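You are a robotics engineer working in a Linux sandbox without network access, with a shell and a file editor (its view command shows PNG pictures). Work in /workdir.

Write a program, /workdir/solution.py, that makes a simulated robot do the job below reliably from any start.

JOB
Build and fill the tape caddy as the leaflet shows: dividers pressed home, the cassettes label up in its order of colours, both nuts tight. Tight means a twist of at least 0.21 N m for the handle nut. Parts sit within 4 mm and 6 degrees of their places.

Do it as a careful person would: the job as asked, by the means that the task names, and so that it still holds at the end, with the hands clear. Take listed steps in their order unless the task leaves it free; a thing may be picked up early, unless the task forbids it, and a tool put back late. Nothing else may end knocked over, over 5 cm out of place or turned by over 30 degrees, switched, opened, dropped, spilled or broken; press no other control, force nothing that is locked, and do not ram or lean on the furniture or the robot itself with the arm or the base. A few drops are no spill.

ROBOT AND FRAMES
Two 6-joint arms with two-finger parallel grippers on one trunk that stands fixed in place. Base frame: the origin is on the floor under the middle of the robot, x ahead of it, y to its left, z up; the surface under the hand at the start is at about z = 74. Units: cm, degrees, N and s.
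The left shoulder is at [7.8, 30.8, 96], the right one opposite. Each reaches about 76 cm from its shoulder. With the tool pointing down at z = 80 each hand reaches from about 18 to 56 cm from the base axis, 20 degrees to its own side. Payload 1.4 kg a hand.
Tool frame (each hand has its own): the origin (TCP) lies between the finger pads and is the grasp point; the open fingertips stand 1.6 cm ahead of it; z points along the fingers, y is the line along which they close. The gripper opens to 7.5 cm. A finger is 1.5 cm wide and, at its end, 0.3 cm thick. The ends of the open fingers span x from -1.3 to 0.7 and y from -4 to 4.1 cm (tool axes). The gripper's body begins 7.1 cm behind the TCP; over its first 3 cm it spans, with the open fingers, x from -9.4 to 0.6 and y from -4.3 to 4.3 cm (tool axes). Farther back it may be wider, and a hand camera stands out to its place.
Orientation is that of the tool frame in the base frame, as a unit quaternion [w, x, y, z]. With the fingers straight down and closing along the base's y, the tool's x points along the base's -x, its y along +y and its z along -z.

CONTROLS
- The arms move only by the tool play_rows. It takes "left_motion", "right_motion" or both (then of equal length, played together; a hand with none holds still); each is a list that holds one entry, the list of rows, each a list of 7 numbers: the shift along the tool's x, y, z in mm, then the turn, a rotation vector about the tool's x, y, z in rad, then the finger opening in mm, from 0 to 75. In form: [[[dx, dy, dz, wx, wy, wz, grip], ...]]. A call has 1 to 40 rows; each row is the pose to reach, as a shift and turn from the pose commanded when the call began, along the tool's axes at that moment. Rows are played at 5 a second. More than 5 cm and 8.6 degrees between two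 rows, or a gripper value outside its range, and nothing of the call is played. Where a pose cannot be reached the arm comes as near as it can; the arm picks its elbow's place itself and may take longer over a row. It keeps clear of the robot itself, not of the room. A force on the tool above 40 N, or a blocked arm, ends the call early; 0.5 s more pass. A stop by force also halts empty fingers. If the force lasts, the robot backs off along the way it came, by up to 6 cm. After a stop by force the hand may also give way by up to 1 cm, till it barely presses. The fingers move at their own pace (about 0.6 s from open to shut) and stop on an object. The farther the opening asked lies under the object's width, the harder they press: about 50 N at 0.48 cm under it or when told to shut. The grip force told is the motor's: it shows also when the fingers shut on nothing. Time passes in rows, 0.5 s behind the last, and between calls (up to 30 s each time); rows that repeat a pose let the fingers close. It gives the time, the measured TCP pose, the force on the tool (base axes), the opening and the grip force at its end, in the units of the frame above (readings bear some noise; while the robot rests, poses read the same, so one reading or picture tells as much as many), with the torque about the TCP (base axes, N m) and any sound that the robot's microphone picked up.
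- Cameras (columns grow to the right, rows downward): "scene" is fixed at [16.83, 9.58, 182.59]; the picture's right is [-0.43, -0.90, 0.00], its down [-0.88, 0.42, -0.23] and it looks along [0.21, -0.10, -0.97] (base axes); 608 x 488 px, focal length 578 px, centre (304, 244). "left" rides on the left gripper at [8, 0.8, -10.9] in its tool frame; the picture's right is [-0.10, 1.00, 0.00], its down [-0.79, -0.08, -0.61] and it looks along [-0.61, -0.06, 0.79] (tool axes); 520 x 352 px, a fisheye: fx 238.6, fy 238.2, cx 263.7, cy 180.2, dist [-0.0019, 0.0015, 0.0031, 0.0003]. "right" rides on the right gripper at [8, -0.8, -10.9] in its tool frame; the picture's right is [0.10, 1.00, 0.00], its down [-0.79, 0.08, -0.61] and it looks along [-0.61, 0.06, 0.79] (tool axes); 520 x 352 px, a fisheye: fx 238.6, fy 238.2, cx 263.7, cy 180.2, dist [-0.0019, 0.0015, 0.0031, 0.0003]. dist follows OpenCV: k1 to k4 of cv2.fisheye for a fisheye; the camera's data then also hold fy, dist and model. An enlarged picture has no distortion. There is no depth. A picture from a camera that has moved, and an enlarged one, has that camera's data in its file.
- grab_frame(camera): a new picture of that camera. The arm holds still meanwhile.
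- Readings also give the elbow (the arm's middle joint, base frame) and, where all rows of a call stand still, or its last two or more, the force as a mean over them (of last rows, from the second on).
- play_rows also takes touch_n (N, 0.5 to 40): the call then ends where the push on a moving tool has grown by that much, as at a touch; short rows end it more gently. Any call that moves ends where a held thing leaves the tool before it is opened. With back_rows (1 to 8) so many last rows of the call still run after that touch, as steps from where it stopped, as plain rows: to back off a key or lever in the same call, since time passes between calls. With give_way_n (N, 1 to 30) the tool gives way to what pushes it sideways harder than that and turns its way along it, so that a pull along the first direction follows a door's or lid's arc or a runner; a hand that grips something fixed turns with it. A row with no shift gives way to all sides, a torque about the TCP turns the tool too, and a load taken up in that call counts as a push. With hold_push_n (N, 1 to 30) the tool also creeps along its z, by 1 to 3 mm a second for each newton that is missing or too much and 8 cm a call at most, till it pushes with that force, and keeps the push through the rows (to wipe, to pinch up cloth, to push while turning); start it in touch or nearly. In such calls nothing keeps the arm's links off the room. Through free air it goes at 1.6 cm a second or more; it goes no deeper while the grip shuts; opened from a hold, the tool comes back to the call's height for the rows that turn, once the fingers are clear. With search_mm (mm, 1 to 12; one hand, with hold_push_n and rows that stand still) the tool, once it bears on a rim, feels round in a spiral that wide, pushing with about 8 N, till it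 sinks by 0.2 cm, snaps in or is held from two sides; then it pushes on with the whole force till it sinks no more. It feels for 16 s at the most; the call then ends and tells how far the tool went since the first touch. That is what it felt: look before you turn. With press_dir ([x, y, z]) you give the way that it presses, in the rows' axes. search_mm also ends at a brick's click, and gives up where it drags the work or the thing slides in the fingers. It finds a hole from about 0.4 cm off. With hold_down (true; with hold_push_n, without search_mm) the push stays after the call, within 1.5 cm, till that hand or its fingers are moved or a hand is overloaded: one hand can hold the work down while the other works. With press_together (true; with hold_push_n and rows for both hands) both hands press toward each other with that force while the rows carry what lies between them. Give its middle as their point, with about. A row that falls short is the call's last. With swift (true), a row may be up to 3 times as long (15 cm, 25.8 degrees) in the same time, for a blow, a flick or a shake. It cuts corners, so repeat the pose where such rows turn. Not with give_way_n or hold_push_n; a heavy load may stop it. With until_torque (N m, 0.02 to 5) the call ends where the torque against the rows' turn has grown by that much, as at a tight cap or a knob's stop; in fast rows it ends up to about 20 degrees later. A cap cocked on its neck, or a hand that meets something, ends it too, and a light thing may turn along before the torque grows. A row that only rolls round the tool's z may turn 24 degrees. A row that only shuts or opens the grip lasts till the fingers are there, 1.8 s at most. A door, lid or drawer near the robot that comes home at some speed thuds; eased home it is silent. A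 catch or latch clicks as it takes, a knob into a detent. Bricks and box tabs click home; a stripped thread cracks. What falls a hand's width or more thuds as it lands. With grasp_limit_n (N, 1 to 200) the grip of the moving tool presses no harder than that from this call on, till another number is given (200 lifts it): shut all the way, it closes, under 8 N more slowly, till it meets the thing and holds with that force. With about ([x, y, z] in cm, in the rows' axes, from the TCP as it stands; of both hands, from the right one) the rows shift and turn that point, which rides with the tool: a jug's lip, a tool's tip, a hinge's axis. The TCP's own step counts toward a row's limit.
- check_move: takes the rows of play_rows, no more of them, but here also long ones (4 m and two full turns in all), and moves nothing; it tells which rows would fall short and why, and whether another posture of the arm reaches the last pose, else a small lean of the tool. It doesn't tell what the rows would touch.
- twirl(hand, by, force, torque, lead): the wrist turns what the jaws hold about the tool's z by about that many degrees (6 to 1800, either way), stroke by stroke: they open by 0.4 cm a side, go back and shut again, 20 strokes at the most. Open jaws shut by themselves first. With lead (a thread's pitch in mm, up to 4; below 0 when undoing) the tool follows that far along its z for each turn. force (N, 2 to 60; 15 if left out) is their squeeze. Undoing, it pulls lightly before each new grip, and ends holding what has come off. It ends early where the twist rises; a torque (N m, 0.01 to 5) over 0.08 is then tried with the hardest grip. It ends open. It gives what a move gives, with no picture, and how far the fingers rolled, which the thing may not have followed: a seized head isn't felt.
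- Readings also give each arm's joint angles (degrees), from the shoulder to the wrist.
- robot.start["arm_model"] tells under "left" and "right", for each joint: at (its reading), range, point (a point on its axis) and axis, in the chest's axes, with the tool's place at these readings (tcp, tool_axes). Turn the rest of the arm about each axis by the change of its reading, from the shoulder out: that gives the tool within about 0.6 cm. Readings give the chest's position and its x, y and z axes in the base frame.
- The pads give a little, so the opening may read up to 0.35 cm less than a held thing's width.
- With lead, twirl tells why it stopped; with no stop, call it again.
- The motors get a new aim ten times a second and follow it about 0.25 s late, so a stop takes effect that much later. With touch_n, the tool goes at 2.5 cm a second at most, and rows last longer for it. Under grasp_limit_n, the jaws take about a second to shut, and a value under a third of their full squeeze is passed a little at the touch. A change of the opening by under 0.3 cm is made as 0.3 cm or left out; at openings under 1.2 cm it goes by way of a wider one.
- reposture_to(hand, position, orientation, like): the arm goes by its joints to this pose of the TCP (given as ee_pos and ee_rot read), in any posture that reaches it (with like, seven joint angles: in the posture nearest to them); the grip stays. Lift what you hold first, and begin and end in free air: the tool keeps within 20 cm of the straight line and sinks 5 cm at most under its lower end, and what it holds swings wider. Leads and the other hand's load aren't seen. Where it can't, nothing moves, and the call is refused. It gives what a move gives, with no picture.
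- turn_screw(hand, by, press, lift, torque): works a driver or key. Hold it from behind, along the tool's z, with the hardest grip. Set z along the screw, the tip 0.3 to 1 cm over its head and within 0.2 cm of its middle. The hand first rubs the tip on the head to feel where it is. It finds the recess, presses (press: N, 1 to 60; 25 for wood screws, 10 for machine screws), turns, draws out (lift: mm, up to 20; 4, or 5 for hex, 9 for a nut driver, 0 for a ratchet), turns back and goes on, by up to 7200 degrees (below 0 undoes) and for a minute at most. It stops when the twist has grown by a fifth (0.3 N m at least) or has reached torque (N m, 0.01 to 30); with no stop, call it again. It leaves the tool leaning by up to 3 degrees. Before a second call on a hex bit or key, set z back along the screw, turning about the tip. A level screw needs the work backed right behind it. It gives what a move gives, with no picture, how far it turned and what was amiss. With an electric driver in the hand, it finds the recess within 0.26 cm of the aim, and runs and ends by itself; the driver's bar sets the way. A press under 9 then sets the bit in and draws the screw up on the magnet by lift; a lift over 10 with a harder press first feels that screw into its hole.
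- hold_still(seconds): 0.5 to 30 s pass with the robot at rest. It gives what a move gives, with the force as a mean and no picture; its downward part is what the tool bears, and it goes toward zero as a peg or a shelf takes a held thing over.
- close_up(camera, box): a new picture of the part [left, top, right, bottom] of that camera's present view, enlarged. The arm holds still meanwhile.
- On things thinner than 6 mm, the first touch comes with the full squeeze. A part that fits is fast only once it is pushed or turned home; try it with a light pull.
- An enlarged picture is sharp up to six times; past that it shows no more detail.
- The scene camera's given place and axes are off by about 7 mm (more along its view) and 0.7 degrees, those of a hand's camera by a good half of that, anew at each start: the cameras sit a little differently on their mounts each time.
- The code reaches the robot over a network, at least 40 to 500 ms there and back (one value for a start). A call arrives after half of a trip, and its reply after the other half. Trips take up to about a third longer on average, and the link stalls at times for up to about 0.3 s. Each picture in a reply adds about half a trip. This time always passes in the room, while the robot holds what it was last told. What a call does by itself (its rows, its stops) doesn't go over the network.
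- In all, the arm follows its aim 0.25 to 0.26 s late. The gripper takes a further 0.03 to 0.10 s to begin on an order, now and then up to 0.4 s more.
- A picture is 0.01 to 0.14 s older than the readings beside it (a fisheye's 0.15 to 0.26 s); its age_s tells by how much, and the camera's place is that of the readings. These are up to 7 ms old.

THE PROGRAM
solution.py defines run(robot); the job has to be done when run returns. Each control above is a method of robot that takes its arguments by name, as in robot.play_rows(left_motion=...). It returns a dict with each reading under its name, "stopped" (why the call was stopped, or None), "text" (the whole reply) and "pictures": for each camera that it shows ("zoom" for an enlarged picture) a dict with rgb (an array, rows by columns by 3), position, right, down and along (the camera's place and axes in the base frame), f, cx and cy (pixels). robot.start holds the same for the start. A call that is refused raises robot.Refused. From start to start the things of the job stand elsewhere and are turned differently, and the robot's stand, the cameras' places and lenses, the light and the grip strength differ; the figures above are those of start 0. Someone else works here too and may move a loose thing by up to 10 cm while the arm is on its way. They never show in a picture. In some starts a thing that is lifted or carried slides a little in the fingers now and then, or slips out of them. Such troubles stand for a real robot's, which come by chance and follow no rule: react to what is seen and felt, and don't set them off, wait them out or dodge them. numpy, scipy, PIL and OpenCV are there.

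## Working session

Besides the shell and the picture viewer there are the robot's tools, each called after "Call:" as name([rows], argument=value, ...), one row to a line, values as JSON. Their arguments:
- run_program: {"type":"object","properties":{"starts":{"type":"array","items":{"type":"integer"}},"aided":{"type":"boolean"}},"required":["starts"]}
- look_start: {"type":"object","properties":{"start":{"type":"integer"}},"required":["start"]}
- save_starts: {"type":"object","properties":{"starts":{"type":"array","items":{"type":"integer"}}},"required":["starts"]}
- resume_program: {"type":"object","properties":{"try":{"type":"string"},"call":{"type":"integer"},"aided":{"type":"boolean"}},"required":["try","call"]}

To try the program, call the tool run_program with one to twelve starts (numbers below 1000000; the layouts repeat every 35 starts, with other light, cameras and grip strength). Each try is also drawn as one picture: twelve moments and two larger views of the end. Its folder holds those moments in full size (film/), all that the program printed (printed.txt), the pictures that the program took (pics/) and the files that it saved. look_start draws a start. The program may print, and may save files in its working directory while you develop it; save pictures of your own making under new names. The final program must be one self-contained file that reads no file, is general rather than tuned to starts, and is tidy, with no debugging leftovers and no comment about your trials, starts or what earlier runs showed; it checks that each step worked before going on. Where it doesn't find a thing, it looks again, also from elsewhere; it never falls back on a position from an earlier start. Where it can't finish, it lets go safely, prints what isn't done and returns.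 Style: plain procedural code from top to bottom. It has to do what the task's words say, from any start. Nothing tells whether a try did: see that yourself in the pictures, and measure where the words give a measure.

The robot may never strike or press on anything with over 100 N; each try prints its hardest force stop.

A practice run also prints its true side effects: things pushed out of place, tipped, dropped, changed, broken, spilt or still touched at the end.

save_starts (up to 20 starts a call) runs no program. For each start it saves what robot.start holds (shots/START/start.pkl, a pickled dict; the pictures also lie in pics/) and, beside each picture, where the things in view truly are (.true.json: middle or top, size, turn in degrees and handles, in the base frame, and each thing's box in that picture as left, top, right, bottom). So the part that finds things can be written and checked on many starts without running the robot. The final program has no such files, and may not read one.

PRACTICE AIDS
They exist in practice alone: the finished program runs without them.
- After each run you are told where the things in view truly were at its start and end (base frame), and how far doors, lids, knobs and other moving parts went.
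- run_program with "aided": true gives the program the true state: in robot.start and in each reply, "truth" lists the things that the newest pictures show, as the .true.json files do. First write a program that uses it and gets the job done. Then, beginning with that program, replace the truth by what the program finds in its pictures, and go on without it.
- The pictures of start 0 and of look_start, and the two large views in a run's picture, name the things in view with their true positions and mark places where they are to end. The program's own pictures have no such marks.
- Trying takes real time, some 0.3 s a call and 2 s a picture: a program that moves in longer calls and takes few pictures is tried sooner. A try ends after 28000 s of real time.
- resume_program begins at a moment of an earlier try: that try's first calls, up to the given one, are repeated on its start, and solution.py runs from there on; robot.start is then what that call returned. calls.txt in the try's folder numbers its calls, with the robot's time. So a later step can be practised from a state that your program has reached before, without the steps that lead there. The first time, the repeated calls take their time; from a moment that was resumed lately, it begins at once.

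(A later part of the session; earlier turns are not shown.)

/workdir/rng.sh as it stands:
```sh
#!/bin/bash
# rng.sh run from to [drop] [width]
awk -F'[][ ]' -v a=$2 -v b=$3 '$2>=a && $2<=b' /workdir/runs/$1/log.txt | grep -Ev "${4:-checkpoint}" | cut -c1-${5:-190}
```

View /workdir/runs/041_start114/film.png

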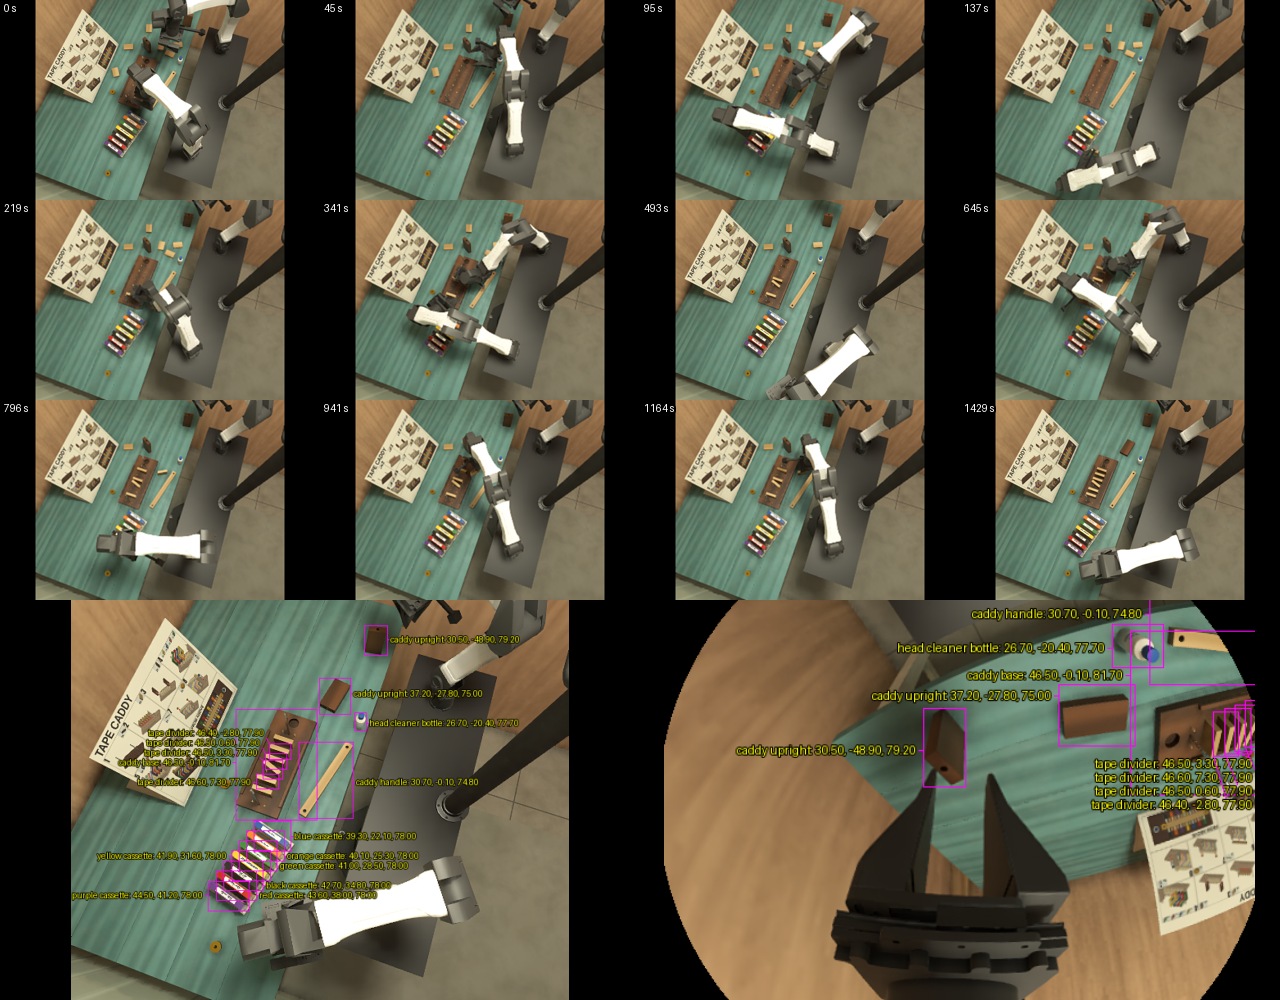

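```bash
cd /workdir && ./rng.sh 041_start114 248 285 "track scene" 200 | head -60; ls runs/041_start114/*.pkl; grep -n "PLAN" runs/041_start114/log.txt | cut -c1-200 | head -40
```

```text
[249 428s 39] track right divider 1 share 0.957 116 surprise 7.22 [-0.1  -0.05  0.02 -0.08  0.03 -0.18] 
[249 428s 39] settled 0 0.0156 [0.1 0.6 0.4]
[250 430s 39] gripped divider 1 1.32 1.4
[252 432s 39] track right divider 1 share 1 61 surprise 3.39 [-0.   -0.12 -0.03 -0.85  0.08  0.04] 
[256 445s 40] play_rows ODD {'stopped': 'stopped in row 7 (right hand): the held thing left the tool; the commanded pose is now the measured one'}
[258 447s 40] NO ROUTE right
[258 447s 40] LOST divider 1
[258 447s 40] SETBACK fit
[262 457s 41] guesses divider []
[262 457s 41] guesses divider []
[264 464s 41] guesses divider []
[264 464s 41] guesses divider []
[265 464s 42] guesses divider []
[265 464s 42] guesses divider []
[267 471s 43] guesses divider []
[267 471s 43] guesses divider []
[270 480s 43] guesses divider []
[270 480s 44] guesses divider []
[274 493s 45] guesses divider [(1.3, 0.22, [46.5, 0.1, 78.2], 2.0)]
[274 493s 45] guesses divider [(13.9, 0.63, [27.5, -69.8, 75.9], 0.03)]
[275 493s 46] guesses divider [(3.3, 0.24, [47.1, 2.3, 75.9], 0.03), (3.2, 0.28, [45.8, 2.2, 79.2], 6.0), (3.2, 0.26, [46.4, 2.3, 79.2], 6.0), (3.0, 0.24, [46.7, 2.1, 77.0], 0.03)]
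[275 493s 46] marks divider 1 [0.91 0.44 0.38 0.56 0.79]
[275 493s 46] holes divider 1 1 0.931 [1. 1.] False True None
[278 504s 46] track left divider 1 share 0.824 17 surprise 398 [ 2.04 -0.65  0.09  0.05 -0.14  0.07] WIDE
[278 504s 46] holes divider 1 1 0.62 [1.] False True 1.4
[278 504s 46] confirm divider 1 True
[278 504s 47] COST inf
[278 504s 47] PLAN divider 1 0 []
[278 504s 47] FAILED divider 1
[278 504s 47] checkpoint 
[281 510s 47] track right divider 3 share 1 34 surprise 0.9 [-0.06  0.04  0.05  0.21 -0.15  0.09] 
[281 510s 47] track right upright 1 share 1 23 surprise 0.699 [-0.01 -0.01  0.02 -0.08 -0.03  0.17] 
[281 510s 47] holes divider 3 -1 0.669 [0.97 1.01] False True None
[281 510s 47] FLIP divider 3
[281 510s 48] COST inf
[281 510s 48] PLAN divider 3 0 []
[281 510s 48] FAILED divider 3
[281 510s 48] checkpoint 
[284 517s 48] track right divider 5 share 0.976 41 surprise 0.505 [-0.04 -0.03  0.02 -0.09 -0.13 -0.  ] 
[284 517s 48] holes divider 5 -1 0.687 [0.35 0.53] True False None
[284 517s 51] COST 7.33
[284 517s 51] PLAN divider 5 0 [('right', 6.0, [45.0, -48.0, 75.9]), ('right', 1.4, [45.0, -48.0, 77.0]), ('right', 1.4, [46.4, -6.6, 77.9])]
runs/041_start114/rec.pkl
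runs/041_start114/state0048.pkl
runs/041_start114/state0123.pkl
runs/041_start114/state0211.pkl
runs/041_start114/state0278.pkl
runs/041_start114/state0281.pkl
runs/041_start114/state0379.pkl
runs/041_start114/state0660.pkl
runs/041_start114/state0661.pkl
runs/041_start114/state0714.pkl
runs/041_start114/state0836.pkl
runs/041_start114/state0837.pkl
runs/041_start114/state0839.pkl
84:[51 100s 18] PLAN divider 4 0 [('left', 3.8, [30.0, 46.5, 77.0]), ('left', 1.4, [46.4, 10.1, 77.9])]
141:[83 157s 22] PLAN divider 4 0 [('left', 1.4, [46.5, 10.2, 77.9])]
226:[126 229s 28] PLAN divider 6 0 [('right', 3.8, [30.0, -42.0, 77.0]), ('right', 1.4, [46.4, 0.1, 77.9])]
277:[151 269s 30] PLAN divider 6 0 [('right', 1.4, [46.4, 0.1, 77.9])]
371:[212 365s 36] PLAN divider 1 0 [('right', 6.0, [43.5, -31.5, 75.9]), ('right', 1.4, [46.5, 3.5, 77.9])]
433:[239 412s 39] PLAN divider 1 0 [('right', 1.4, [46.5, 3.5, 77.9])]
496:[278 504s 47] PLAN divider 1 0 []
514:[281 510s 48] PLAN divider 3 0 []
527:[284 517s 51] PLAN divider 5 0 [('right', 6.0, [45.0, -48.0, 75.9]), ('right', 1.4, [45.0, -48.0, 77.0]), ('right', 1.4, [46.4, -6.6, 77.9])]
580:[312 560s 53] PLAN divider 5 0 [('right', 1.4, [34.5, -21.0, 77.0]), ('right', 1.4, [46.4, -6.6, 77.9])]
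626:[340 604s 55] PLAN divider 5 0 [('right', 1.4, [46.4, -6.6, 77.9])]
685:[380 668s 60] PLAN divider 2 0 [('right', 6.0, [34.5, -10.5, 75.9]), ('left', 1.4, [46.5, 3.5, 77.9])]
722:[410 718s 63] PLAN divider 2 0 [('left', 1.4, [46.5, 3.4, 77.9])]
765:[432 757s 66] PLAN divider 2 0 [('left', 1.4, [46.5, 3.5, 77.9])]
786:[440 766s 67] ASIDE PLAN divider 2 []
788:[440 766s 68] ASIDE PLAN divider 2 [('left', 1.4, [34.5, -10.5, 75.9])]
819:[458 802s 70] PLAN divider 2 0 [('left', 1.4, [46.5, 3.5, 77.9])]
863:[481 841s 74] PLAN divider 2 0 [('left', 1.4, [46.5, 3.5, 77.9])]
884:[489 850s 75] ASIDE PLAN divider 2 []
886:[489 850s 76] ASIDE PLAN divider 2 [('left', 1.4, [34.5, -10.5, 75.9])]
922:[509 881s 78] PLAN divider 2 0 [('left', 1.4, [46.5, 3.5, 77.9])]
964:[533 925s 80] PLAN divider 2 0 [('left', 1.4, [46.5, 3.5, 77.9])]
985:[541 934s 81] ASIDE PLAN divider 2 []
987:[541 934s 82] ASIDE PLAN divider 2 [('left', 1.4, [34.5, -10.5, 75.9])]
1019:[559 971s 84] PLAN divider 2 0 [('left', 1.4, [46.5, 3.5, 77.9])]
1062:[584 1011s 86] PLAN divider 2 0 [('left', 1.4, [46.5, 3.5, 77.9])]
1083:[593 1021s 87] ASIDE PLAN divider 2 []
1085:[593 1021s 88] ASIDE PLAN divider 2 [('left', 1.4, [34.5, -10.5, 75.9])]
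1123:[613 1051s 90] PLAN divider 2 0 [('left', 1.4, [46.5, 3.5, 77.9])]
1166:[640 1088s 93] PLAN divider 2 0 [('left', 1.4, [46.5, 3.5, 77.9])]
1187:[648 1096s 94] ASIDE PLAN divider 2 []
1189:[648 1096s 95] ASIDE PLAN divider 2 [('left', 1.4, [34.5, -10.5, 75.9])]
1215:[661 1116s 96] PLAN divider 1 0 []
1268:[673 1149s 110] PLAN divider 2 0 [('left', 1.4, [46.6, 6.8, 77.9])]
1338:[715 1212s 113] PLAN divider 3 0 []
1342:[715 1212s 115] ASIDE PLAN upright 1 [('right', 5.6, [37.5, -28.5, 75.0])]
1389:[745 1262s 119] PLAN divider 3 0 [('right', 3.8, [45.0, -43.5, 74.7]), ('right', 6.0, [45.0, -43.5, 75.9]), ('right', 1.4, [46.4, -3.2, 77.9])]
1429:[772 1304s 121] PLAN divider 3 0 [('right', 6.0, [34.5, -10.5, 75.9]), ('left', 1.4, [46.4, -3.2, 77.9])]
1467:[797 1349s 123] PLAN divider 3 0 [('right', 1.4, [46.4, -3.2, 77.9])]
1540:[837 1406s 127] PLAN divider 1 0 []
```

```bash
cd /workdir && cat src/plan.py
```

```text
# ---------------------------------------------------------------- choosing grasps and regrasps

PAD = np.array([(x, 0, z, 0) for z in np.arange(1.45, -1.6, -0.3)
                for x in np.arange(0.45, -0.7 - 0.85 * (1.6 - z), -0.3)])
PICK_PATH = [shift(h * UP) for h in (0, 1.5, 3.5)]


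@lru_cache(None)
def grasps(kind):
    """Tool poses in a part's frame, with the width to grip and a cost for each."""
    half, found, angles = np.array(SIZE[kind]) / 2, [], np.arange(72) * 5 * DEG
    palm = np.array([(x, 0, -5.6, 0) for x in range(-9, 2)])
    for i in ([1] if kind in ROUND else np.flatnonzero(half < 3.5)):
        plane = [(i + 1) % 3, (i + 2) % 3]
        face = dict(nut=np.array([0.5, 0.7]), bottle=np.array([1.5, 0.7])).get(kind, half[plane])
        spots = [np.linspace(-1, 1, min(2 * int(h / 1.6) + 3, 9)) * (h - min(0.9, 0.5 * h)) for h in face]
        spots = dict(nut=[(0, 0.15, 0.3, 0.5, -0.15, -0.3, -0.45, -0.62), (-0.4, -0.2, 0, 0.2, 0.4)],
                     bottle=[(-0.8, 0, 0.7), (0,)]).get(kind, spots)
        for sign in ((1,) if kind in ROUND else (1, -1)):
            R = np.zeros((72, 3, 3))
            R[:, i, 1], R[:, plane, 2] = sign, np.column_stack([np.cos(angles), np.sin(angles)])
            R[:, :, 0] = np.cross(R[:, :, 1], R[:, :, 2])
            for centre in np.stack(np.meshgrid(*spots), -1).reshape(-1, 2) @ np.eye(3)[plane]:
                T = pose(R, centre - R[:, :, 2])
                pads = place_balls(T, PAD)[..., :3]
                inside = (np.abs(pads[..., plane]) < face).all(-1)
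                area = 0.09 * inside.sum(1)
                middle = (pads * inside[..., None]).sum(1) / np.maximum(inside.sum(1), 1)[:, None]
                cost = 0.35 / np.maximum(area, 0.3) + 0.03 * np.linalg.norm(middle, axis=1) + 0.25 * (area > 5)
                cost += 0.6 * (half[i] > 3.2) + (1.5 * np.abs(middle[:, 0]) if kind in ROUND else 0)
                ok = (area > 0.55) & (box_gap(place_balls(T, palm)[..., :3], np.eye(4), half).min(1) > 0.3)
                if kind == "nut":
                    ok, T = ok & (centre[2] * R[:, 2, 2] <= 0), up(0.25) @ T
                found += [(g, 2 * half[i], c) for g, c in zip(T[ok], cost[ok])]
    return tuple(np.array(v) for v in zip(*found))


def opening_for(kind, width):
    return np.minimum(width + (0.9 if kind == "cassette" else 1.4), 7.5)


@lru_cache(None)
def rests(kind):
    """The ways a part may be put down on the table: its pose, a cost for how easily it tips or rolls, and the grasps
    that keep the fingers level and the gripper off the table."""
    half, G, found = np.array(SIZE[kind]) / 2, grasps(kind)[0], []
    turns = [(0, 0, 0), (0, 90, 0), (0, -90, 0), (180, 0, 0), (90, 0, 0), (-90, 0, 0)]
    for R in [rot(np.radians(turn)) for turn in turns[:dict(bottle=3, nut=4).get(kind, 6)]]:
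        extent = np.abs(R) @ half
        T = pose(R, UP * (TABLE + extent[2]))
        ok = (np.abs((T @ G)[:, 2, 1]) < 0.1) & ((T @ G)[:, 2, 2] < 0.1)
        ok[ok] = clearance(place_balls(T @ G[ok], hand_balls("left", 3.0)), []) > 0.17
        if extent[2] / extent[:2].min() < 6.5:
            found.append((T, 0.04 * extent[2] / extent[:2].min() + 0.4 * (kind in ROUND and abs(R[2, 2]) < 0.5), ok))
    return found


def reach_cost(hand, T, path):
    """A cost for tool poses from the room in the arm's joints along a path; infinite where there is none."""
    room = np.min([solve(hand, step @ T)[1] for step in path], 0)
    cost = 0.5 * np.clip(1 - room / 16, 0, 1) ** 2 + 0.15 * (1 + T[..., 2, 2]) + 0.6 * (room < 4)
    return np.where(room > 1.5, cost, np.inf)


def crowd_cost(hand, T, opening, path, boxes):
    """A cost for tool poses from how near the gripper and the arm come to other things along a path."""
    gap = np.full(len(T), 1.5)
    for step in path:
        for width in np.unique(opening):
            some = np.flatnonzero((opening == width) & (gap > 0.17))
            there = step @ T[some]
            balls = [place_balls(there, hand_balls(hand, width)), arm_balls(hand, solve(hand, there)[0])[..., :5, :]]
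            gap[some] = np.minimum(gap[some], clearance(np.concatenate(balls, -2), boxes, 1.5))
    return np.where(gap > 0.17, 0.25 * (1 - gap / 1.5) + 0.06 / np.maximum(gap, 0.1), np.inf)


def can_pick(name, boxes):
    """Whether either hand could pick a part up from between these boxes."""
    kind = THING[name]["kind"]
    G, width, _ = grasps(kind)
    for turn in range(0, 360, 15 if kind in ROUND else 360):
        T = where(name) @ spin(turn * DEG) @ G
        for hand in HANDS:
            some = (np.abs(T[:, 2, 1]) < 0.5) & (T[:, 2, 2] < 0.25) & (reach_cost(hand, T, PICK_PATH[::2]) < 0.7)
            if np.any(crowd_cost(hand, T[some], opening_for(kind, width[some]), PICK_PATH, boxes) < 0.45):
                return True
    return False


def free_spots(kind, boxes, count):
    """Places on the table, spread out, with the most room round them."""
    x, y = np.meshgrid(np.arange(24, 62, 1.5), np.arange(-48, 48, 1.5))
    P = np.column_stack([x.ravel(), y.ravel(), np.full(x.size, TABLE + 0.5)])
    room = np.min([box_gap(P, T, half) for T, half in boxes], 0)
    near, far = np.sort([np.hypot(*(P - ARM[hand]["foot"])[:, :2].T) for hand in HANDS], 0)
    need = min(max(SIZE[kind][:2]) / 2, 5)
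    score = np.minimum(room, 11) - 0.4 * np.maximum(near - 42, 0) - 0.04 * np.maximum(far - 48, 0)
    score[(room < need + 1.5) | (table_margin(P) < need + 2)] = -np.inf
    spots = []
    for k in range(count):
        best = np.argmax(score - 0.5 * np.maximum(far - 48, 0) * (k % 3 == 1))
        if np.isfinite(score[best]):
            spots.append(P[best] * [1, 1, 0])
            score -= 6 * np.exp(-np.sum((P - P[best]) ** 2, 1) / 7.0 ** 2)
            score[best] = -np.inf
    return spots


def table_poses(kind, boxes, count):
    """Poses in which a part could be put down: (pose, cost, usable grasps, number of the place)."""
    found = []
    for spot in free_spots(kind, boxes, count):
        near = [(T, half) for T, half in boxes if box_gap(spot + TABLE * UP, T, half) < max(SIZE[kind]) + 2]
        for rest, toll, usable in rests(kind):
            T = shift(spot) @ spin(np.arange(0, 360, 20) * DEG) @ rest
            P = place_balls(T, part_balls(kind))[..., :3]
            room = np.min([table_margin(P).min(1)] + [box_gap(P, *block).min(1) for block in near], 0)
            found += [(t, toll, usable, len(found) + k * (kind not in ROUND or abs(rest[2, 2]) < 0.5))
                      for k, t in enumerate(T[room > 1.3])]
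    return found


def plan_transfer(name, goals, path, liking=None, without=(), spots=9, whim=0.0):
    """The cheapest chain of picks and puts that brings a part to one of the goal poses, where the hand follows
    the path. Gives a list of steps (hand, pose picked at, grasp, width, pose put at)."""
    kind, holder = THING[name]["kind"], PARENT[name]
    boxes, (G, width, own) = obstacles([name, *without]), grasps(kind)
    own = own + whim * RANDOM.random(len(own))
    starts = [where(name) @ spin(a * DEG) for a in range(0, 360, 15 if kind in ROUND else 360)]
    if holder in HANDS:
        G, width, own = np.r_[G, [inv(VALUE[name])]], np.r_[width, THING[name]["width"]], np.r_[own, 0]
        starts = starts[:1]
    places, n = starts + list(goals), len(G)
    ends, group = len(places), [0] * len(starts) + [1] * len(goals)

    def costs(T, some, steps):
        return np.concatenate([reach_cost(hand, T @ G[some], steps) + own[some] + 0.5 for hand in HANDS], -1)

    def check(k, columns, row):
        """Add to a place's costs what its surroundings ask."""
        for h, hand in enumerate(HANDS):
            some = np.flatnonzero((columns // n == h) & np.isfinite(row))
            g, at_goal = columns[some] % n, group[k] == 1
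            row[some] += crowd_cost(hand, places[k] @ G[g], opening_for(kind, width[g]),
                                    path if at_goal else PICK_PATH, boxes)
            row[some] += liking(places[k], G[g]) if liking and at_goal else 0

    def cheapest(M):
        at, stages, best = np.where(np.equal(group, 0), 0.0, np.inf), [], (np.inf, [])
        for _ in range(4):
            picked = (at[:, None] + M).min(0)
            placed = (picked + M).min(1)
            stages.append((at, picked, placed))
            k = np.argmin(np.where(np.equal(group, 1), placed, np.inf))
            if group[k] == 1 and placed[k] < best[0]:
                best = (placed[k], [])
                for step in range(len(stages) - 1, -1, -1):
                    g = np.argmin(stages[step][1] + M[k])
                    source = np.argmin(stages[step][0] + M[:, g])
                    best[1].insert(0, (source, g, k))
                    k = np.argmin(np.where(np.equal(group, group[source]), stages[step - 1][2], np.inf))
            at = np.full(max(group) + 1, np.inf)
            np.minimum.at(at, group, placed)
            at[:2] = np.inf
            at = at[group]
            if at.min() + 1.4 > best[0]:
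                break
        return best

    columns, M = np.arange(2 * n), np.full((ends, 2 * n), np.inf, np.float32)
    for k, T in enumerate(places):
        some = np.flatnonzero((np.abs((T @ G)[:, 2, 1]) < 0.5) & ((T @ G)[:, 2, 2] < 0.25))
        if k == 0 and holder in HANDS:
            M[0, HANDS.index(holder) * n + n - 1] = 0
            continue
        if group[k] and not spots:
            some = some[np.isfinite(M[:len(starts)].min(0).reshape(2, n).min(0)[some])]
        M[k, np.r_[some, some + n]] = costs(T, some, path if group[k] else PICK_PATH[::2])
        check(k, columns, M[k])
    total, chain = cheapest(M)
    first, last = M[:len(starts)].min(0), M[len(starts):].min(0)
    if total > 3.4 and spots and np.isfinite(first.min() + last.min()):
        staged, rng = table_poses(kind, boxes, spots), np.random.default_rng(0)
        usable = {id(u): np.r_[u, True][:n] for _, _, u, _ in staged}
        wanted = np.zeros(n, bool)
        for u in usable.values():
            for cost in (*first.reshape(2, n), *last.reshape(2, n), own):
                order = np.argsort(np.where(u, cost + 0.4 * rng.random(n), np.inf))[:22]
                wanted[order[np.isfinite(cost[order])]] = True
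        some = np.flatnonzero(wanted | (first.reshape(2, n).min(0) == 0))
        columns = np.r_[some, some + n]
        M = np.vstack([M[:, columns], np.full((len(staged), len(columns)), np.inf, np.float32)])
        places, group = places + [p[0] for p in staged], group + [2 + p[3] for p in staged]
        for key, u in usable.items():
            rows, inner = np.flatnonzero([id(p[2]) == key for p in staged]), np.flatnonzero(u[some])
            T = np.array(places)[ends + rows, None]
            cost = costs(T, some[inner], PICK_PATH[::2]) + staged[rows[0]][1] + 0.15
            cost[np.tile((np.abs((T @ G[some[inner]])[..., 2, 1]) > 0.35), 2)] = np.inf
            M[np.ix_(ends + rows, np.r_[inner, inner + len(some)])] = cost
        checked = set(range(ends))
        while True:
            total, chain = cheapest(M)
            doubtful = {k for step in chain for k in step[::2]} - checked
            if not doubtful:
                break
            for k in doubtful:
                check(k, columns, M[k])
            checked |= doubtful
            if len(checked) > ends + 250:
                M[[k not in checked for k in range(len(M))]] = np.inf
    log("COST", total)
    return [(HANDS[columns[g] // n], places[a], G[columns[g] % n], width[columns[g] % n], places[b])
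            for a, g, b in chain]
```

```bash
cd /workdir && cat src/find.py; ls runs/041_start114/ | tr '\n' ' ' | cut -c1-1500
```

```text
# ---------------------------------------------------------------- finding things

# Colours against the table's own: log(red / green), log(blue / green) and log(green), each with its spread.
TONE = dict(table=((0, 0, -0.15), (0.09, 0.075, 0.75)), pale=((0.45, -0.28, 0.18), (0.09, 0.13, 0.36)),
            brown=((0.53, -0.16, -0.5), (0.14, 0.13, 0.42)), shade=((0.47, -0.28, -0.75), (0.2, 0.2, 0.85)),
            brass=((0.55, -1.05, -0.1), (0.25, 0.55, 0.8)), white=((0.28, 0.0, 0.3), (0.09, 0.1, 0.55)),
            cap=((-0.1, 0.5, -0.5), (0.25, 0.22, 0.8)), green=((-0.27, -0.5, 0.0), (0.22, 0.22, 0.7)),
            red=((1.25, -0.1, -0.7), (0.4, 0.2, 0.8)), blue=((-0.1, 0.5, -0.25), (0.22, 0.2, 0.7)),
            yellow=((0.37, -1.0, 0.35), (0.12, 0.5, 0.6)), purple=((0.58, 0.58, -0.5), (0.22, 0.25, 0.7)),
            orange=((0.77, -0.68, 0.0), (0.18, 0.3, 0.6)), black=((0.28, 0.0, -0.8), (0.13, 0.13, 0.5)))
TONE.update(dict.fromkeys(("tray", "sticker", "steel"), ((0.28, 0.0, -0.2), (0.14, 0.14, 1.3))),
            gleam=((0.35, -0.12, 0.6), (0.12, 0.25, 0.35)), bleached=((0.29, -0.19, 0.32), (0.11, 0.1, 0.22)))
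# The colours of a thing's top and those of its sides.
LOOKS = dict(base=("brown", "shade"), divider=("pale bleached", "shade"), handle=("pale bleached", "shade"),
             upright=("brown", "shade"), nut=("brass gleam", "brass"), bottle=("cap", "white"),
             leaflet=("white", "white"), rack=(" ".join(COLOURS[:6]), "tray"))
LEVEL, ASKEW = 0.03, 6.0


def pixel_grid(pic, step):
    h, w = pic["rgb"].shape[:2]
    return np.stack(np.meshgrid(np.arange(0.0, w, step), np.arange(0.0, h, step)), -1)


def on_plane(pic, uv, z):
    """Where the rays of pixels meet the level plane at height z; far away for those that never do."""
    C = where(pic["camera"] + " camera")
    d = rays(pic, uv) @ C[:3, :3].T
    return C[:3, 3] + d * ((z - C[2, 3]) / np.minimum(d[..., 2], -1e-3))[..., None]


def tones(pic):
    """The picture's colours against the table's, which takes out the camera's brightness and colour cast."""
    if "tones" not in pic:
        rgb, P = smooth(pic, 0.8)[::4, ::4], on_plane(pic, pixel_grid(pic, 4), TABLE)
        r, g, b = np.moveaxis(rgb, -1, 0)
        table = (np.abs(P[..., 0] - 52) < 30) & (np.abs(P[..., 1]) < 55) & (g > 1.15 * r) & (b > r) & (g > 50)
        if table.mean() > 0.12 or pic["camera"] + " tint" not in ROOM:
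            ROOM[pic["camera"] + " tint"] = np.median(rgb[table], 0) if table.any() else np.array(PAINT["table"])
        L = np.log((smooth(pic, 0.8) + 6) / (ROOM[pic["camera"] + " tint"] + 6)).astype(np.float32)
        pic["tones"] = np.stack([L[..., 0] - L[..., 1], L[..., 2] - L[..., 1], L[..., 1]], -1)
    return pic["tones"]


def likeness(tone, paint):
    """From 1 for the paint's own colour down to 0."""
    centre, spread = np.array(TONE[paint], np.float32)
    return 1 / (1 + np.sum(((tone - centre) / spread) ** 2, -1) ** 3 / 3)


def map_table(pic):
    """Widen the known outline of the table by what a picture shows of it. Tells whether it shows any."""
    bare = (likeness(tones(pic), "table") > 0.6) & (tones(pic)[..., 2] > -0.5)
    bare = cv2.morphologyEx(bare.astype(np.uint8), cv2.MORPH_OPEN, np.ones((7, 7)))[::3, ::3] > 0
    P = on_plane(pic, pixel_grid(pic, 3)[bare], TABLE)[:, :2]
    P = P[(np.abs(P[:, 0] - 62) < 48) & (np.abs(P[:, 1]) < 80)]
    if len(P) > 100:
        outer = ConvexHull(np.vstack([P, ROOM["outline"]]))
        ROOM["outline"], ROOM["sides"] = outer.points[outer.vertices], outer.equations
    return len(P) > 100


def table_margin(P):
    """How far points lie inside the table's outline, in front of or beside the leaflet and within reach."""
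    margin = -(P[..., :2] @ ROOM["sides"][:, :2].T + ROOM["sides"][:, 2]).max(-1)
    if "leaflet" in THING:
        T = where("leaflet")
        back, aside = np.moveaxis((P[..., :2] - T[:2, 3]) @ unit(T[:2, :2].T).T, -1, 0)
        away = np.min([np.linalg.norm((P - ARM[hand]["foot"])[..., :2], axis=-1) for hand in HANDS], 0)
        margin = np.min([margin, np.maximum(-7.5 - back, np.abs(aside) - 22), 80 - away], 0)
    return margin


def evidence(pic, kind, colour):
    """Three maps. For a thing's top and for its sides: up to 1 where a pixel has their colour and nothing known
    explains it, down to -1 where it shows something else that is known. The third has the distance to that.
    With the colour None, any colour will do."""
    tone, grid, solids = tones(pic), pixel_grid(pic, 4), surroundings(pic)
    depth, index = (v.reshape(grid.shape[:2]) for v in cast(0 * UP, rays(pic, grid).reshape(-1, 3), solids)[:2])
    paints = np.array([s["paint"] if s["paint"] in TONE else "" for _, s in solids] + ["table"])[index]
    beyond = (index < 0) & (table_margin(on_plane(pic, grid, TABLE + 1)) < -3)
    off = ~in_view(pic, grid, -2) | beyond & (kind != "leaflet")

    def enlarge(cells, grow):
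        cells = cv2.dilate(cells.astype(np.float32), np.ones((grow, grow)))
        return cv2.resize(cells, tone.shape[1::-1], interpolation=cv2.INTER_NEAREST)

    def like(names):
        return np.max([likeness(tone, paint) for paint in names.split()], 0)

    known = like("table")
    for paint in set(paints.flat) - {"", "table"}:
        known = np.maximum(known, like(paint + " shade" * (paint in ("pale", "brown"))) * enlarge(paints == paint, 4))
    top, side = map(like, LOOKS.get(kind, [colour or "sticker"] * 2))
    motley = dict(rack=0.8, cassette=0.45).get(kind, 0) * (1 - like("pale bleached brown")) if colour else 0.7
    top = np.maximum(top, motley * (1 - known))
    blank = enlarge(off | (paints == ""), 2) > 0
    maps = [np.where(blank, 0, own - known - 0.2 * (1 - own) * (1 - known))
            for own in (top, np.maximum(side, 0.85 * top))] + [enlarge(np.minimum(depth, 999), 2)]
    return np.pad(np.stack(maps, -1), ((1, 1), (1, 1), (0, 0))).astype(np.float32)


@lru_cache(None)
def skin(kind):
    """Points on a thing's surface, each with its normal times the area it stands for."""
    solids = dict(bottle=part_shape("bottle")[::2], rack=part_shape("rack")[:1] + [
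        box(RACK_SLOTS[3], [21.5, 10.9, 6.9], "mixed")]).get(kind, part_shape(kind, "mixed")[:1])
    points, normals = [], []
    for s in solids:
        half = s["half"]
        cell = np.sqrt(half @ np.roll(half, 1) * 8 / 150)
        for i in range(3):
            counts = np.where(np.arange(3) == i, 1, np.clip(np.round(2 * half / cell), 2, 26)).astype(int)
            P = np.stack(np.meshgrid(*[(np.arange(n) + 0.5) / n * 2 - 1 for n in counts]), -1).reshape(-1, 3)
            for sign in (-1, 1):
                P[:, i] = sign
                Q, N = P.copy(), np.tile(sign * np.eye(3)[i] * 4 * half.prod() / half[i] / len(P), (len(P), 1))
                if s["kind"] == "cone":
                    Q[:, :2] = unit(P[:, :2]) * np.abs(P[:, :2]).max(1, keepdims=True)
                    N = 0.8 * (N if i == 2 else Q * [1, 1, 0] * np.linalg.norm(N[0]))
                points.append(apply(s["T"], Q * half))
                normals.append(N)
    return np.vstack(points), np.vstack(normals)


def stances(kind):
    """The ways a thing may be found resting on the table, one for each that looks different."""
    if kind == "base":
        return [shift(TABLE * UP)]
    if kind == "leaflet":
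        return [pose(rot([0, 30 * DEG, 0]), (TABLE + 13.15) * UP)]
    turns = dict(divider=[(0, 90, 0), (0, 0, 0), (90, 0, 0)], upright=[(0, 0, 0), (0, 90, 0), (90, 0, 0)],
                 cassette=[(0, 90, 0), (0, 0, 0), (90, 0, 0)], handle=[(0, 0, 0), (90, 0, 0)],
                 bottle=[(0, 0, 0), (90, 0, 0)], nut=[(0, 0, 0), (90, 0, 0)]).get(kind, [(0, 0, 0)])
    turns = [rot(np.radians(turn)) for turn in turns]
    return [pose(R, UP * (TABLE + np.abs(R[2]) @ SIZE[kind] / 2)) for R in turns]


def explained(pic, maps, kind, T):
    """For poses of a thing: the area of the picture that it would explain there, and all that it covers."""
    points, normals = skin(kind)
    top = points[:, 2] > 2.3 if kind == "bottle" else T[:, 2, :3] @ unit(normals).T > 0.45
    T = inv(where(pic["camera"] + " camera")) @ T
    turn = np.swapaxes(T[:, :3, :3], 1, 2)
    P = points @ turn + T[:, None, :3, 3]
    dist, values = np.linalg.norm(P, axis=-1), pick_pixels(maps, project(pic, P) + 1)
    area = np.maximum(-np.sum(P * (normals @ turn), -1), 0) / dist
    return np.sum(area * (dist < values[..., 2] + 0.5) * np.where(top, values[..., 0], values[..., 1]), 1), area.sum(1)


def relief(near):
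    """A function that lets poses of a part come down on the known things round a point."""
    steps = np.arange(-30, 30, 0.3)
    sky = np.stack([*np.meshgrid(near[0] + steps, near[1] + steps), np.full((200, 200), TABLE + 20)], -1).reshape(-1, 3)
    solids = [pair for name, thing in THING.items() if name != "leaflet" and PARENT[name] not in HANDS
              for pair in spread_out(thing["shape"], where(name))]
    heights = np.maximum(20 - cast(sky, np.tile(-UP, (len(sky), 1)), solids)[0], 0).reshape(200, 200)
    heights = cv2.erode(heights.astype(np.float32), np.ones((2, 2)))

    def come_down(kind, T):
        P = place_balls(T, part_balls(kind))[..., :3]
        return up((TABLE + pick_pixels(heights, (P[..., :2] - near[:2] + 30) / 0.3) - P[..., 2]).max(1)) @ T

    return come_down


def climb(pic, maps, kind, T, come_down=None):
    """Improve a guess by trial, on its level or else lying anyhow. Gives the area explained, its share and the pose."""
    size = np.abs(skin(kind)[0]).max()
    for width in np.geomspace(1, 0.1, 16 if come_down else 10):
        d = width * RANDOM.standard_normal((70, 6)) * np.repeat([0.25 * size ** 0.8, 0.5 / size ** 0.4], 3)
        d *= [1, 1, 0, bool(come_down), bool(come_down), 1]
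        d[0] = 0
        tries = pose(Rotation.from_rotvec(d[:, 3:]).as_matrix() @ T[:3, :3], T[:3, 3] + d[:, :3])
        tries = come_down(kind, tries) if come_down else tries
        gain, area = explained(pic, maps, kind, tries)
        T = tries[np.argmax(gain)]
    return gain.max(), gain.max() / area[np.argmax(gain)], T


def guesses(pic, kind, colour, near=None, reach=np.inf, count=4, fallen=False):
    """The poses at which a thing of this kind best explains what is unexplained in a picture, best first, each with
    the degrees by which it may lean. A fallen thing may also lie anyhow on others or stand in a seat."""
    maps, found = evidence(pic, kind, colour), []
    seeds = np.argwhere(cv2.blur(maps[1:-1, 1:-1, 0], (3, 3)) > 0.55)[:, ::-1].astype(float)
    size = np.abs(skin(kind)[0]).max()
    for stance in stances(kind) + [None] * fallen:
        if stance is None:
            top = TABLE + RANDOM.uniform(1, 10, len(seeds))
        else:
            top = stance[2, 3] if kind == "leaflet" else apply(stance, skin(kind)[0])[:, 2].max()
        P = on_plane(pic, seeds, top)
        P = P[(table_margin(P) > -2) & (np.linalg.norm(P[:, :2] - (0 if near is None else near[:2]), axis=1) < reach)]
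        if len(P) < 4:
            continue
        P = P[np.unique(np.round(P[:, :2] / min(size / 4, 2.0)), axis=0, return_index=True)[1]]
        P = P[RANDOM.integers(len(P), size=6000 if stance is None else min(60 * len(P), 2400))] * [1, 1, 0]
        T, come_down = shift(P) @ spin(RANDOM.uniform(-1, 1, len(P)) * (0.8 if kind == "leaflet" else np.pi)), None
        if stance is None:
            leans = Rotation.from_rotvec(RANDOM.normal(0, 0.3, (len(P), 3)) * RANDOM.random((len(P), 1))).as_matrix()
            come_down = relief(near)
            T = come_down(kind, T @ pose(leans, 0 * UP) @ pose(np.array(stances(kind))[RANDOM.integers(
                len(stances(kind)), size=len(P)), :3, :3], 0 * UP))
        else:
            T = T @ stance
        score = explained(pic, maps, kind, T)[0]
        for k in range(count + 4 * (stance is None)):
            if score.max() > 0:
                best, apart = T[np.argmax(score)], (0.15 if stance is None and k < 4 else 0.8) * size
                score[np.linalg.norm(T[:, :2, 3] - best[:2, 3], axis=1) < apart] = 0
                gain, share, best = climb(pic, maps, kind, best, come_down)
                found.append((0.88 * gain, share, best, ASKEW) if stance is None else (gain, share, best, LEVEL))
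    if fallen:
        proud = dict(divider=(0.3, 1.1), upright=(0, 1.1)).get(kind, [0])
        slots = [where("base") @ shift([x, 0, SEAT[kind] + z]) for x in SEATS_AT[kind] for z in proud]
        slots += [where("rack") @ shift(slot) for slot in RACK_SLOTS if kind == "cassette"]
        for T, gain, area in zip(slots, *explained(pic, maps, kind, np.array(slots))):
            found.append((1.5 * gain, 4 * gain / area, T, ASKEW / 3))
    found = [guess for guess in found if guess[1] > (0.15 if fallen else 0.3) and table_margin(guess[2][:3, 3]) > -0.5]
    found.sort(key=lambda guess: -guess[0])
    log("guesses", kind, [(round(float(g), 1), round(float(q), 2), T[:3, 3].round(1).tolist(), lean) for g, q, T, lean in found[:4]])
    return [guess[2:] for guess in found]


def suppose(pic, name, T, lean):
    """Enter a thing at a pose that was guessed from a picture."""
    add_thing(name, T, level_cov(T, 8.0, 25, 1.0 if name == "leaflet" else lean))
    camera, size = pic["camera"] + " camera", THING[name]["shape"][0]["reach"]
    sight = unit(relative(name, camera)[0][:3, 3])
    noise = variances(0.15 + 0.05 * size, 2 + 12 / size + lean)
    noise[:3, :3] += 9.0 * np.outer(sight, sight)
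    tie(name, camera, noise)


def find_in(pic, name, by_shape=False):
    """Look for a thing in a picture and check each guess in an enlarged one. Tells whether it was found."""
    kind, colour, fallen, tried = kind_of(name), None if by_shape else name, name in LAST_SEEN, []
    least = dict(base=0.6, rack=0.6, leaflet=0.52, bottle=0.58).get(kind, 0.62 if fallen else 0.7)
    found = guesses(pic, kind, colour, LAST_SEEN[name], 24, fallen=True) if fallen else []
    for T, lean in found + guesses(pic, kind, colour):
        if len(tried) == 4 or any(np.linalg.norm(T[:2, 3] - p) < 2.5 for p in tried):
            continue
        tried.append(T[:2, 3])
        suppose(pic, name, T, lean)
        corners, size = corners_of(name), THING.pop(name)["shape"][0]["reach"]
        close = snapshot(pic["camera"], corners, 25 if fallen else 10)
        options = guesses(close, kind, colour, T[:3, 3], size + 2, 1, fallen)[:5 if fallen else 2]
        options += [(G @ (FLIP if kind == "nut" else spin(np.pi)), lean) for G, lean in options
                    if kind == "base" or kind == "nut" and fallen]
        options += [(G @ shift([x, 0, 0]), lean) for G, lean in options if kind == "rack" for x in (-1.5, 1.5, -3, 3)]
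        marks = []
        for G, lean in options:
            suppose(close, name, G, lean)
            fit = fit_thing(close, name)
            rank = 0 if kind in FIXTURES else len(marks)
            marks.append(fit["share"] * min(fit["count"] / 25, 1) - 0.01 * lean - 0.02 * rank)
        log("marks", name, np.array(marks))
        if marks and max(marks) > least:
            suppose(close, name, *options[np.argmax(marks)])
            believe(fit_thing(close, name))
            read_ends(close, name)
            THING[name]["in sight"] = pic["camera"] == "scene"
            return True
        THING.pop(name, None)
    return False
calls.txt film film.png log.txt o0017.jpg o0019.jpg o0021.jpg o0024.jpg o0026.jpg o0029.jpg o0031.jpg o0034.jpg o0036.jpg o0039.jpg o0042.jpg o0044.jpg o0045.jpg o0046.jpg o0048.jpg o0049.jpg o0051.jpg o0054.jpg o0055.jpg o0057.jpg o0062.jpg o0067.jpg o0070.jpg o0072.jpg o0082.jpg o0083.jpg o0085.jpg o0086.jpg o0088.jpg o0093.jpg o0096.jpg o0098.jpg o0100.jpg o0101.jpg o0102.jpg o0105.jpg o0106.jpg o0107.jpg o0108.jpg o0124.jpg o0126.jpg o0128.jpg o0129.jpg o0131.jpg o0135.jpg o0138.jpg o0140.jpg o0142.jpg o0150.jpg o0151.jpg o0153.jpg o0154.jpg o0156.jpg o0162.jpg o0165.jpg o0168.jpg o0170.jpg o0171.jpg o0172.jpg o0174.jpg o0175.jpg o0176.jpg o0177.jpg o0179.jpg o0180.jpg o0190.jpg o0191.jpg o0192.jpg o0193.jpg o0194.jpg o0196.jpg o0197.jpg o0212.jpg o0214.jpg o0215.jpg o0217.jpg o0221.jpg o0225.jpg o0227.jpg o0229.jpg o0238.jpg o0239.jpg o0241.jpg o0242.jpg o0244.jpg o0249.jpg o0252.jpg o0255.jpg o0259.jpg o0262.jpg o0264.jpg o0265.jpg o0267.jpg o0270.jpg o0275.jpg o0278.jpg o0279.jpg o0281.jpg o0282.jpg o0284.jpg o0286.jpg o0287.jpg o0289.jpg o0293.jpg o0296.jpg o0298.jpg o0300.jpg o0311.jpg o0312.jpg o0314.jpg o0315.jpg o0317.jpg o0322.jpg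 o0325.jpg o0327.jpg o0329.jpg o0339.jpg o0340.jpg o0343.jpg o0344.jpg o0346.jpg o0350.jpg o0354.jpg o0356.jpg o0358.jpg o0359.jpg o0360.jpg o0363.jpg o0364.jpg o0365.jpg o0366.jpg o0380.jpg o0382.jpg o0383.jpg o0385.jpg o0393.jpg o0396.jpg o0398.jpg o0400.jpg o0409.jpg o0410.jpg o0413.jpg o0414.jpg o0416.jpg o0420.jpg o0423.jpg o0425.jp
```

```bash
cd /workdir && cat src/survey.py
```

```text
# ---------------------------------------------------------------- the survey

DIVIDERS = ["divider %d" % k for k in range(1, 7)]
UPRIGHTS, NUTS = ["upright 1", "upright 2"], ["nut 1", "nut 2"]
LOOSE = ["leaflet", "base", "rack", "handle", "bottle"] + UPRIGHTS + DIVIDERS + NUTS


def find_missing(camera, names, by_shape=False):
    """Look for those of the things whose place is unknown."""
    if any(name not in THING for name in names):
        pic, failed = snapshot(camera), set()
        for name in names if map_table(pic) else []:
            if name not in THING and name.split()[0] not in failed and not find_in(pic, name, by_shape):
                failed.add(name.split()[0])
        keep(pic, list(THING))


def step_aside(hand):
    """Swing an arm to where it hides least of the table from the scene camera."""
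    x, y = np.meshgrid(np.arange(27, 70, 3.0), np.arange(-50, 52, 3.0))
    P = np.column_stack([x.ravel(), y.ravel(), np.full(x.size, TABLE + 1)])
    eye, now = where("scene camera")[:3, 3], ARM[hand]["joints"]
    q = np.radians(RANDOM.uniform([-125, -35, 85, 60, 90, 0], [-20, 15, 130, 80, 90, 0], (60, 6)))
    swing_out = PARK + np.multiply.outer(np.linspace(0.1, 1, 10), q - PARK)
    q = q[(posture_gap(hand, swing_out, obstacles()).min(0) > 2.5) & (tool_at(hand, q)[:, 2, 2] < -0.8)]
    cost = travel(now, q) / 3000
    for k, posture in enumerate(q):
        ARM[hand]["joints"] = posture
        cost[k] += np.mean(cast(eye, unit(P - eye), arm_solids(hand))[1] >= 0)
    ARM[hand]["joints"] = now
    return any(go(hand, posture) for posture in q[np.argsort(cost)[:3]])


def nearer_hand(point):
    return HANDS[int(point[1] < 0)]


def unlike(sights):
    """A cost for lines of sight that are near earlier ones."""
    return lambda sight: sum(3 * np.exp(-np.sum((sight - earlier) ** 2, 1) / 0.3) for earlier in sights)


def sight_line(hand, point):
    return unit(point - where(hand + " camera")[:3, 3])


def view_from_above(hand, point, sights):
    patch = point + np.array([(x, y, 0) for x in (-7, 0, 7) for y in (-7, 0, 7)])
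    there = take_view(hand, patch, (26, 36), liking=unlike(sights), hidden=list(THING), slopes=(40, 88))
    sights.append(sight_line(hand, point))
    return there


def confirm(name, camera):
    """Look at a part that was just found from another side too, and drop the find if it doesn't hold."""
    sights = [sight_line(camera, where(name)[:3, 3])]
    for hand in sorted(HANDS, key=lambda hand: hand != nearer_hand(where(name)[:3, 3])):
        if not ARM[hand]["held"] and take_view(hand, corners_of(name), (20, 32), liking=unlike(sights), hidden=[name]):
            verdict = look(hand, [name], border=40, ends=True)[name]
            log("confirm", name, verdict)
            if verdict is False:
                del THING[name]
            elif name in COLOURS and np.linalg.norm(relative("rack", name)[0][:3, 3] - RACK_SLOTS, axis=1).min() < 0.8:
                attach(name, "rack")
            if verdict is not None:
                break


def search(names):
    """Look for things with every camera, from more and more places; for a lost part, first where it was last
    seen. Tells whether all were found."""
    before, near, sights = ROOM["unsure"], LAST_SEEN.get(names[0]), []
    ROOM["unsure"] = max(before, 11.0)
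    spots = [np.array([x, y, TABLE]) for x in (58, 34) for y in (0, 25, -25, 45, -45)]
    if near is None:
        spots = [None] + spots[:3] + [None] + spots[3:] + [None] + spots[::-1]
    else:
        spots.sort(key=lambda spot: np.linalg.norm(spot - near))
        spots = [near, near, None] * 2 + spots + [near] * 3
    for k, spot in enumerate(spots):
        if all(name in THING for name in names):
            break
        if spot is None:
            camera = "scene"
            for hand in HANDS * (k > 2):
                step_aside(hand)
        else:
            camera = nearer_hand(spot) if k % 2 == 0 or abs(spot[1]) > 15 else other(nearer_hand(spot))
            camera = other(camera) if ARM[camera]["held"] else camera
            if not view_from_above(camera, spot, sights if spot is near else []):
                continue
        missing, by_shape = [name for name in names if name not in THING], k > 4 and k % 3 != 1
        find_missing(camera, missing, by_shape)
        for name in missing:
            if name in THING and (by_shape or near is not None):
                confirm(name, camera)
    ROOM["unsure"] = before
    return all(name in THING for name in names)


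def relocate(name):
    """Find the base or the rack, with all that rides on it, wherever it was pushed to."""
    old, extra, sights, ROOM["unsure"] = VALUE[name], slack(name, 2.0, 8), [], 17.0
    steps = [(shift([x, y, 0]), a * DEG) for x in range(-8, 9, 4) for y in range(-8, 9, 4) for a in (-20, 0, 20)]
    for k, camera in enumerate(("scene", "scene") + HANDS * 2):
        for hand in HANDS * (k == 1):
            step_aside(hand)
        if camera in HANDS and not view_from_above(camera, old[:3, 3] * [1, 1, 0] + TABLE * UP, sights):
            continue
        pic, fits = snapshot(camera, corners_of(name), 200 if camera in HANDS else 65), []
        for step, angle in steps:
            VALUE[name] = step @ about(old[:3, 3], angle) @ old
            fits.append((fit_thing(pic, name, extra), VALUE[name]))
        marks = [fit["share"] * min(fit["count"] / 60, 1) for fit, _ in fits]
        log("RELOCATE", name, camera, np.sort(marks)[::-1][:12])
        if max(marks) > 0.62:
            fit, VALUE[name] = fits[np.argmax(marks)]
            loosen(name, extra)
            believe(fit)
            keep(pic, [name])
            ROOM["unsure"] = 0.0
            ROOM["moved"].discard(name)
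            THING[name]["in sight"] = camera == "scene"
            return
        VALUE[name] = old
    raise LookupError("the %s is nowhere to be seen" % name)


def calibrate(hand):
    """Learn an arm's true geometry by looking at the base from several sides."""
    pics, sights, good = [], [], 0
    for _ in range(9):
        if good == 5 or not take_view(hand, corners_of("base"), (32, 42) if good < 2 else (24, 36),
                                      liking=unlike(sights), hidden=["base"]):
            continue
        sights.append(sight_line(hand, where("base")[:3, 3]))
        pics.append(snapshot(hand))
        fit = fit_thing(pics[-1], "base")
        if fit["share"] < 0.6:
            wider = [fit_thing(pics[-1], "base", variances(cm, 2 * cm)) for cm in (1.0, 2.5)]
            fit = max(fit, *wider, key=lambda f: f["share"])
        log("calibrate", hand, fit["share"], fit["count"], fit["surprise"], fit["change"] * [1, 1, 1, 57, 57, 57])
        if fit["share"] > 0.5:
            believe(fit)
            good += 1
        keep(pics[-1], ["base"])
    return bool(pics) and calibrate_mount(hand, pics) and good >= 3


def read_colours(pic, spots, hidden):
    """The colours at seven groups of points, each colour once, or None if the picture leaves doubt."""
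    P = apply(inv(where(pic["camera"] + " camera")), spots)
    uv, dist = project(pic, P), np.linalg.norm(P, axis=-1)
    depth = cast(0 * UP, unit(P).reshape(-1, 3), surroundings(pic, [hidden]))[0].reshape(dist.shape)
    seen, tone = in_view(pic, uv, 3) & (depth > dist - 0.5), pick_pixels(tones(pic), uv)
    if seen.sum(1).min() < 3:
        return None
    distance = np.array([[np.median(np.linalg.norm((t[s] - TONE[c][0]) / TONE[c][1] * [1, 1, 0.5], axis=1))
                          for c in COLOURS] for t, s in zip(tone, seen)])
    order = linear_sum_assignment(distance)[1]
    log("colours", hidden, [COLOURS[k] for k in order], distance[range(7), order], np.sort(distance)[:, 1])
    sure = (distance.argmin(1) == order).all() and distance[range(7), order].max() < 2.5
    return [COLOURS[k] for k in order] if sure else None


def colours_on(name, spots):
    """Read a row of colours on a thing, with the scene camera or else from nearer."""
    for camera in ("scene", "left", "right", "left", "right", "left"):
        flat = apply(where(name), spots.reshape(-1, 3))
        if camera in HANDS and not take_view(camera, flat[::5], (22, 42), hidden=[name],
                                             slopes=(20, 60) if name == "leaflet" else (55, 88)):
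            continue
        pic = snapshot(camera, flat, 25)
        verdict = track(pic, name)
        found = verdict and read_colours(pic, apply(where(name), spots), name)
        keep(pic, [name])
        if found:
            return found
        if verdict is False:
            with suppress(LookupError):
                relocate(name)
    return None


def survey():
    """Find all things, calibrate both arms and read the colours. Gives the leaflet's order, or None."""
    ROOM.update(lens=LINK["robot"].start["pictures"]["scene"], unsure=11.0)
    map_table(adopt(ROOM["lens"], "scene"))
    for hand in HANDS:
        step_aside(hand)
    find_missing("scene", LOOSE)
    outline = ROOM["outline"]
    if not search(["base"]) or not all(calibrate(hand) or calibrate(hand) for hand in HANDS):
        return None
    ROOM["outline"] = outline  # What the hand cameras added before their calibration is too rough to keep.
    if not search(["leaflet"]):
        return None
    search(LOOSE)
    patch = np.array([(x, side * y, 0) for x in (-0.3, 0, 0.3) for y in (3.8, 4.3, 4.8) for side in (-1, 1)])
    drawn = np.array([[x, 0, 0] + patch for x in SEATS_AT["cassette"]])
    order = colours_on("leaflet", PANEL + 0.518 * drawn[..., [2, 0, 1]] * [1, -1, 1])
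    racked = "rack" in THING and colours_on("rack", np.array([slot + 3.45 * UP + patch for slot in RACK_SLOTS]))
    for colour, slot in zip(racked or (), RACK_SLOTS):
        add_thing(colour, shift(slot), variances([0.1, 0.15, 0.03], [0.1, 1.0, 0.7]), "rack")
        THING[colour]["oriented"], THING["rack"]["shape"] = 0.7, THING["rack"]["shape"][:1]
    ROOM["unsure"] = 0.0
    return order if racked else None
```

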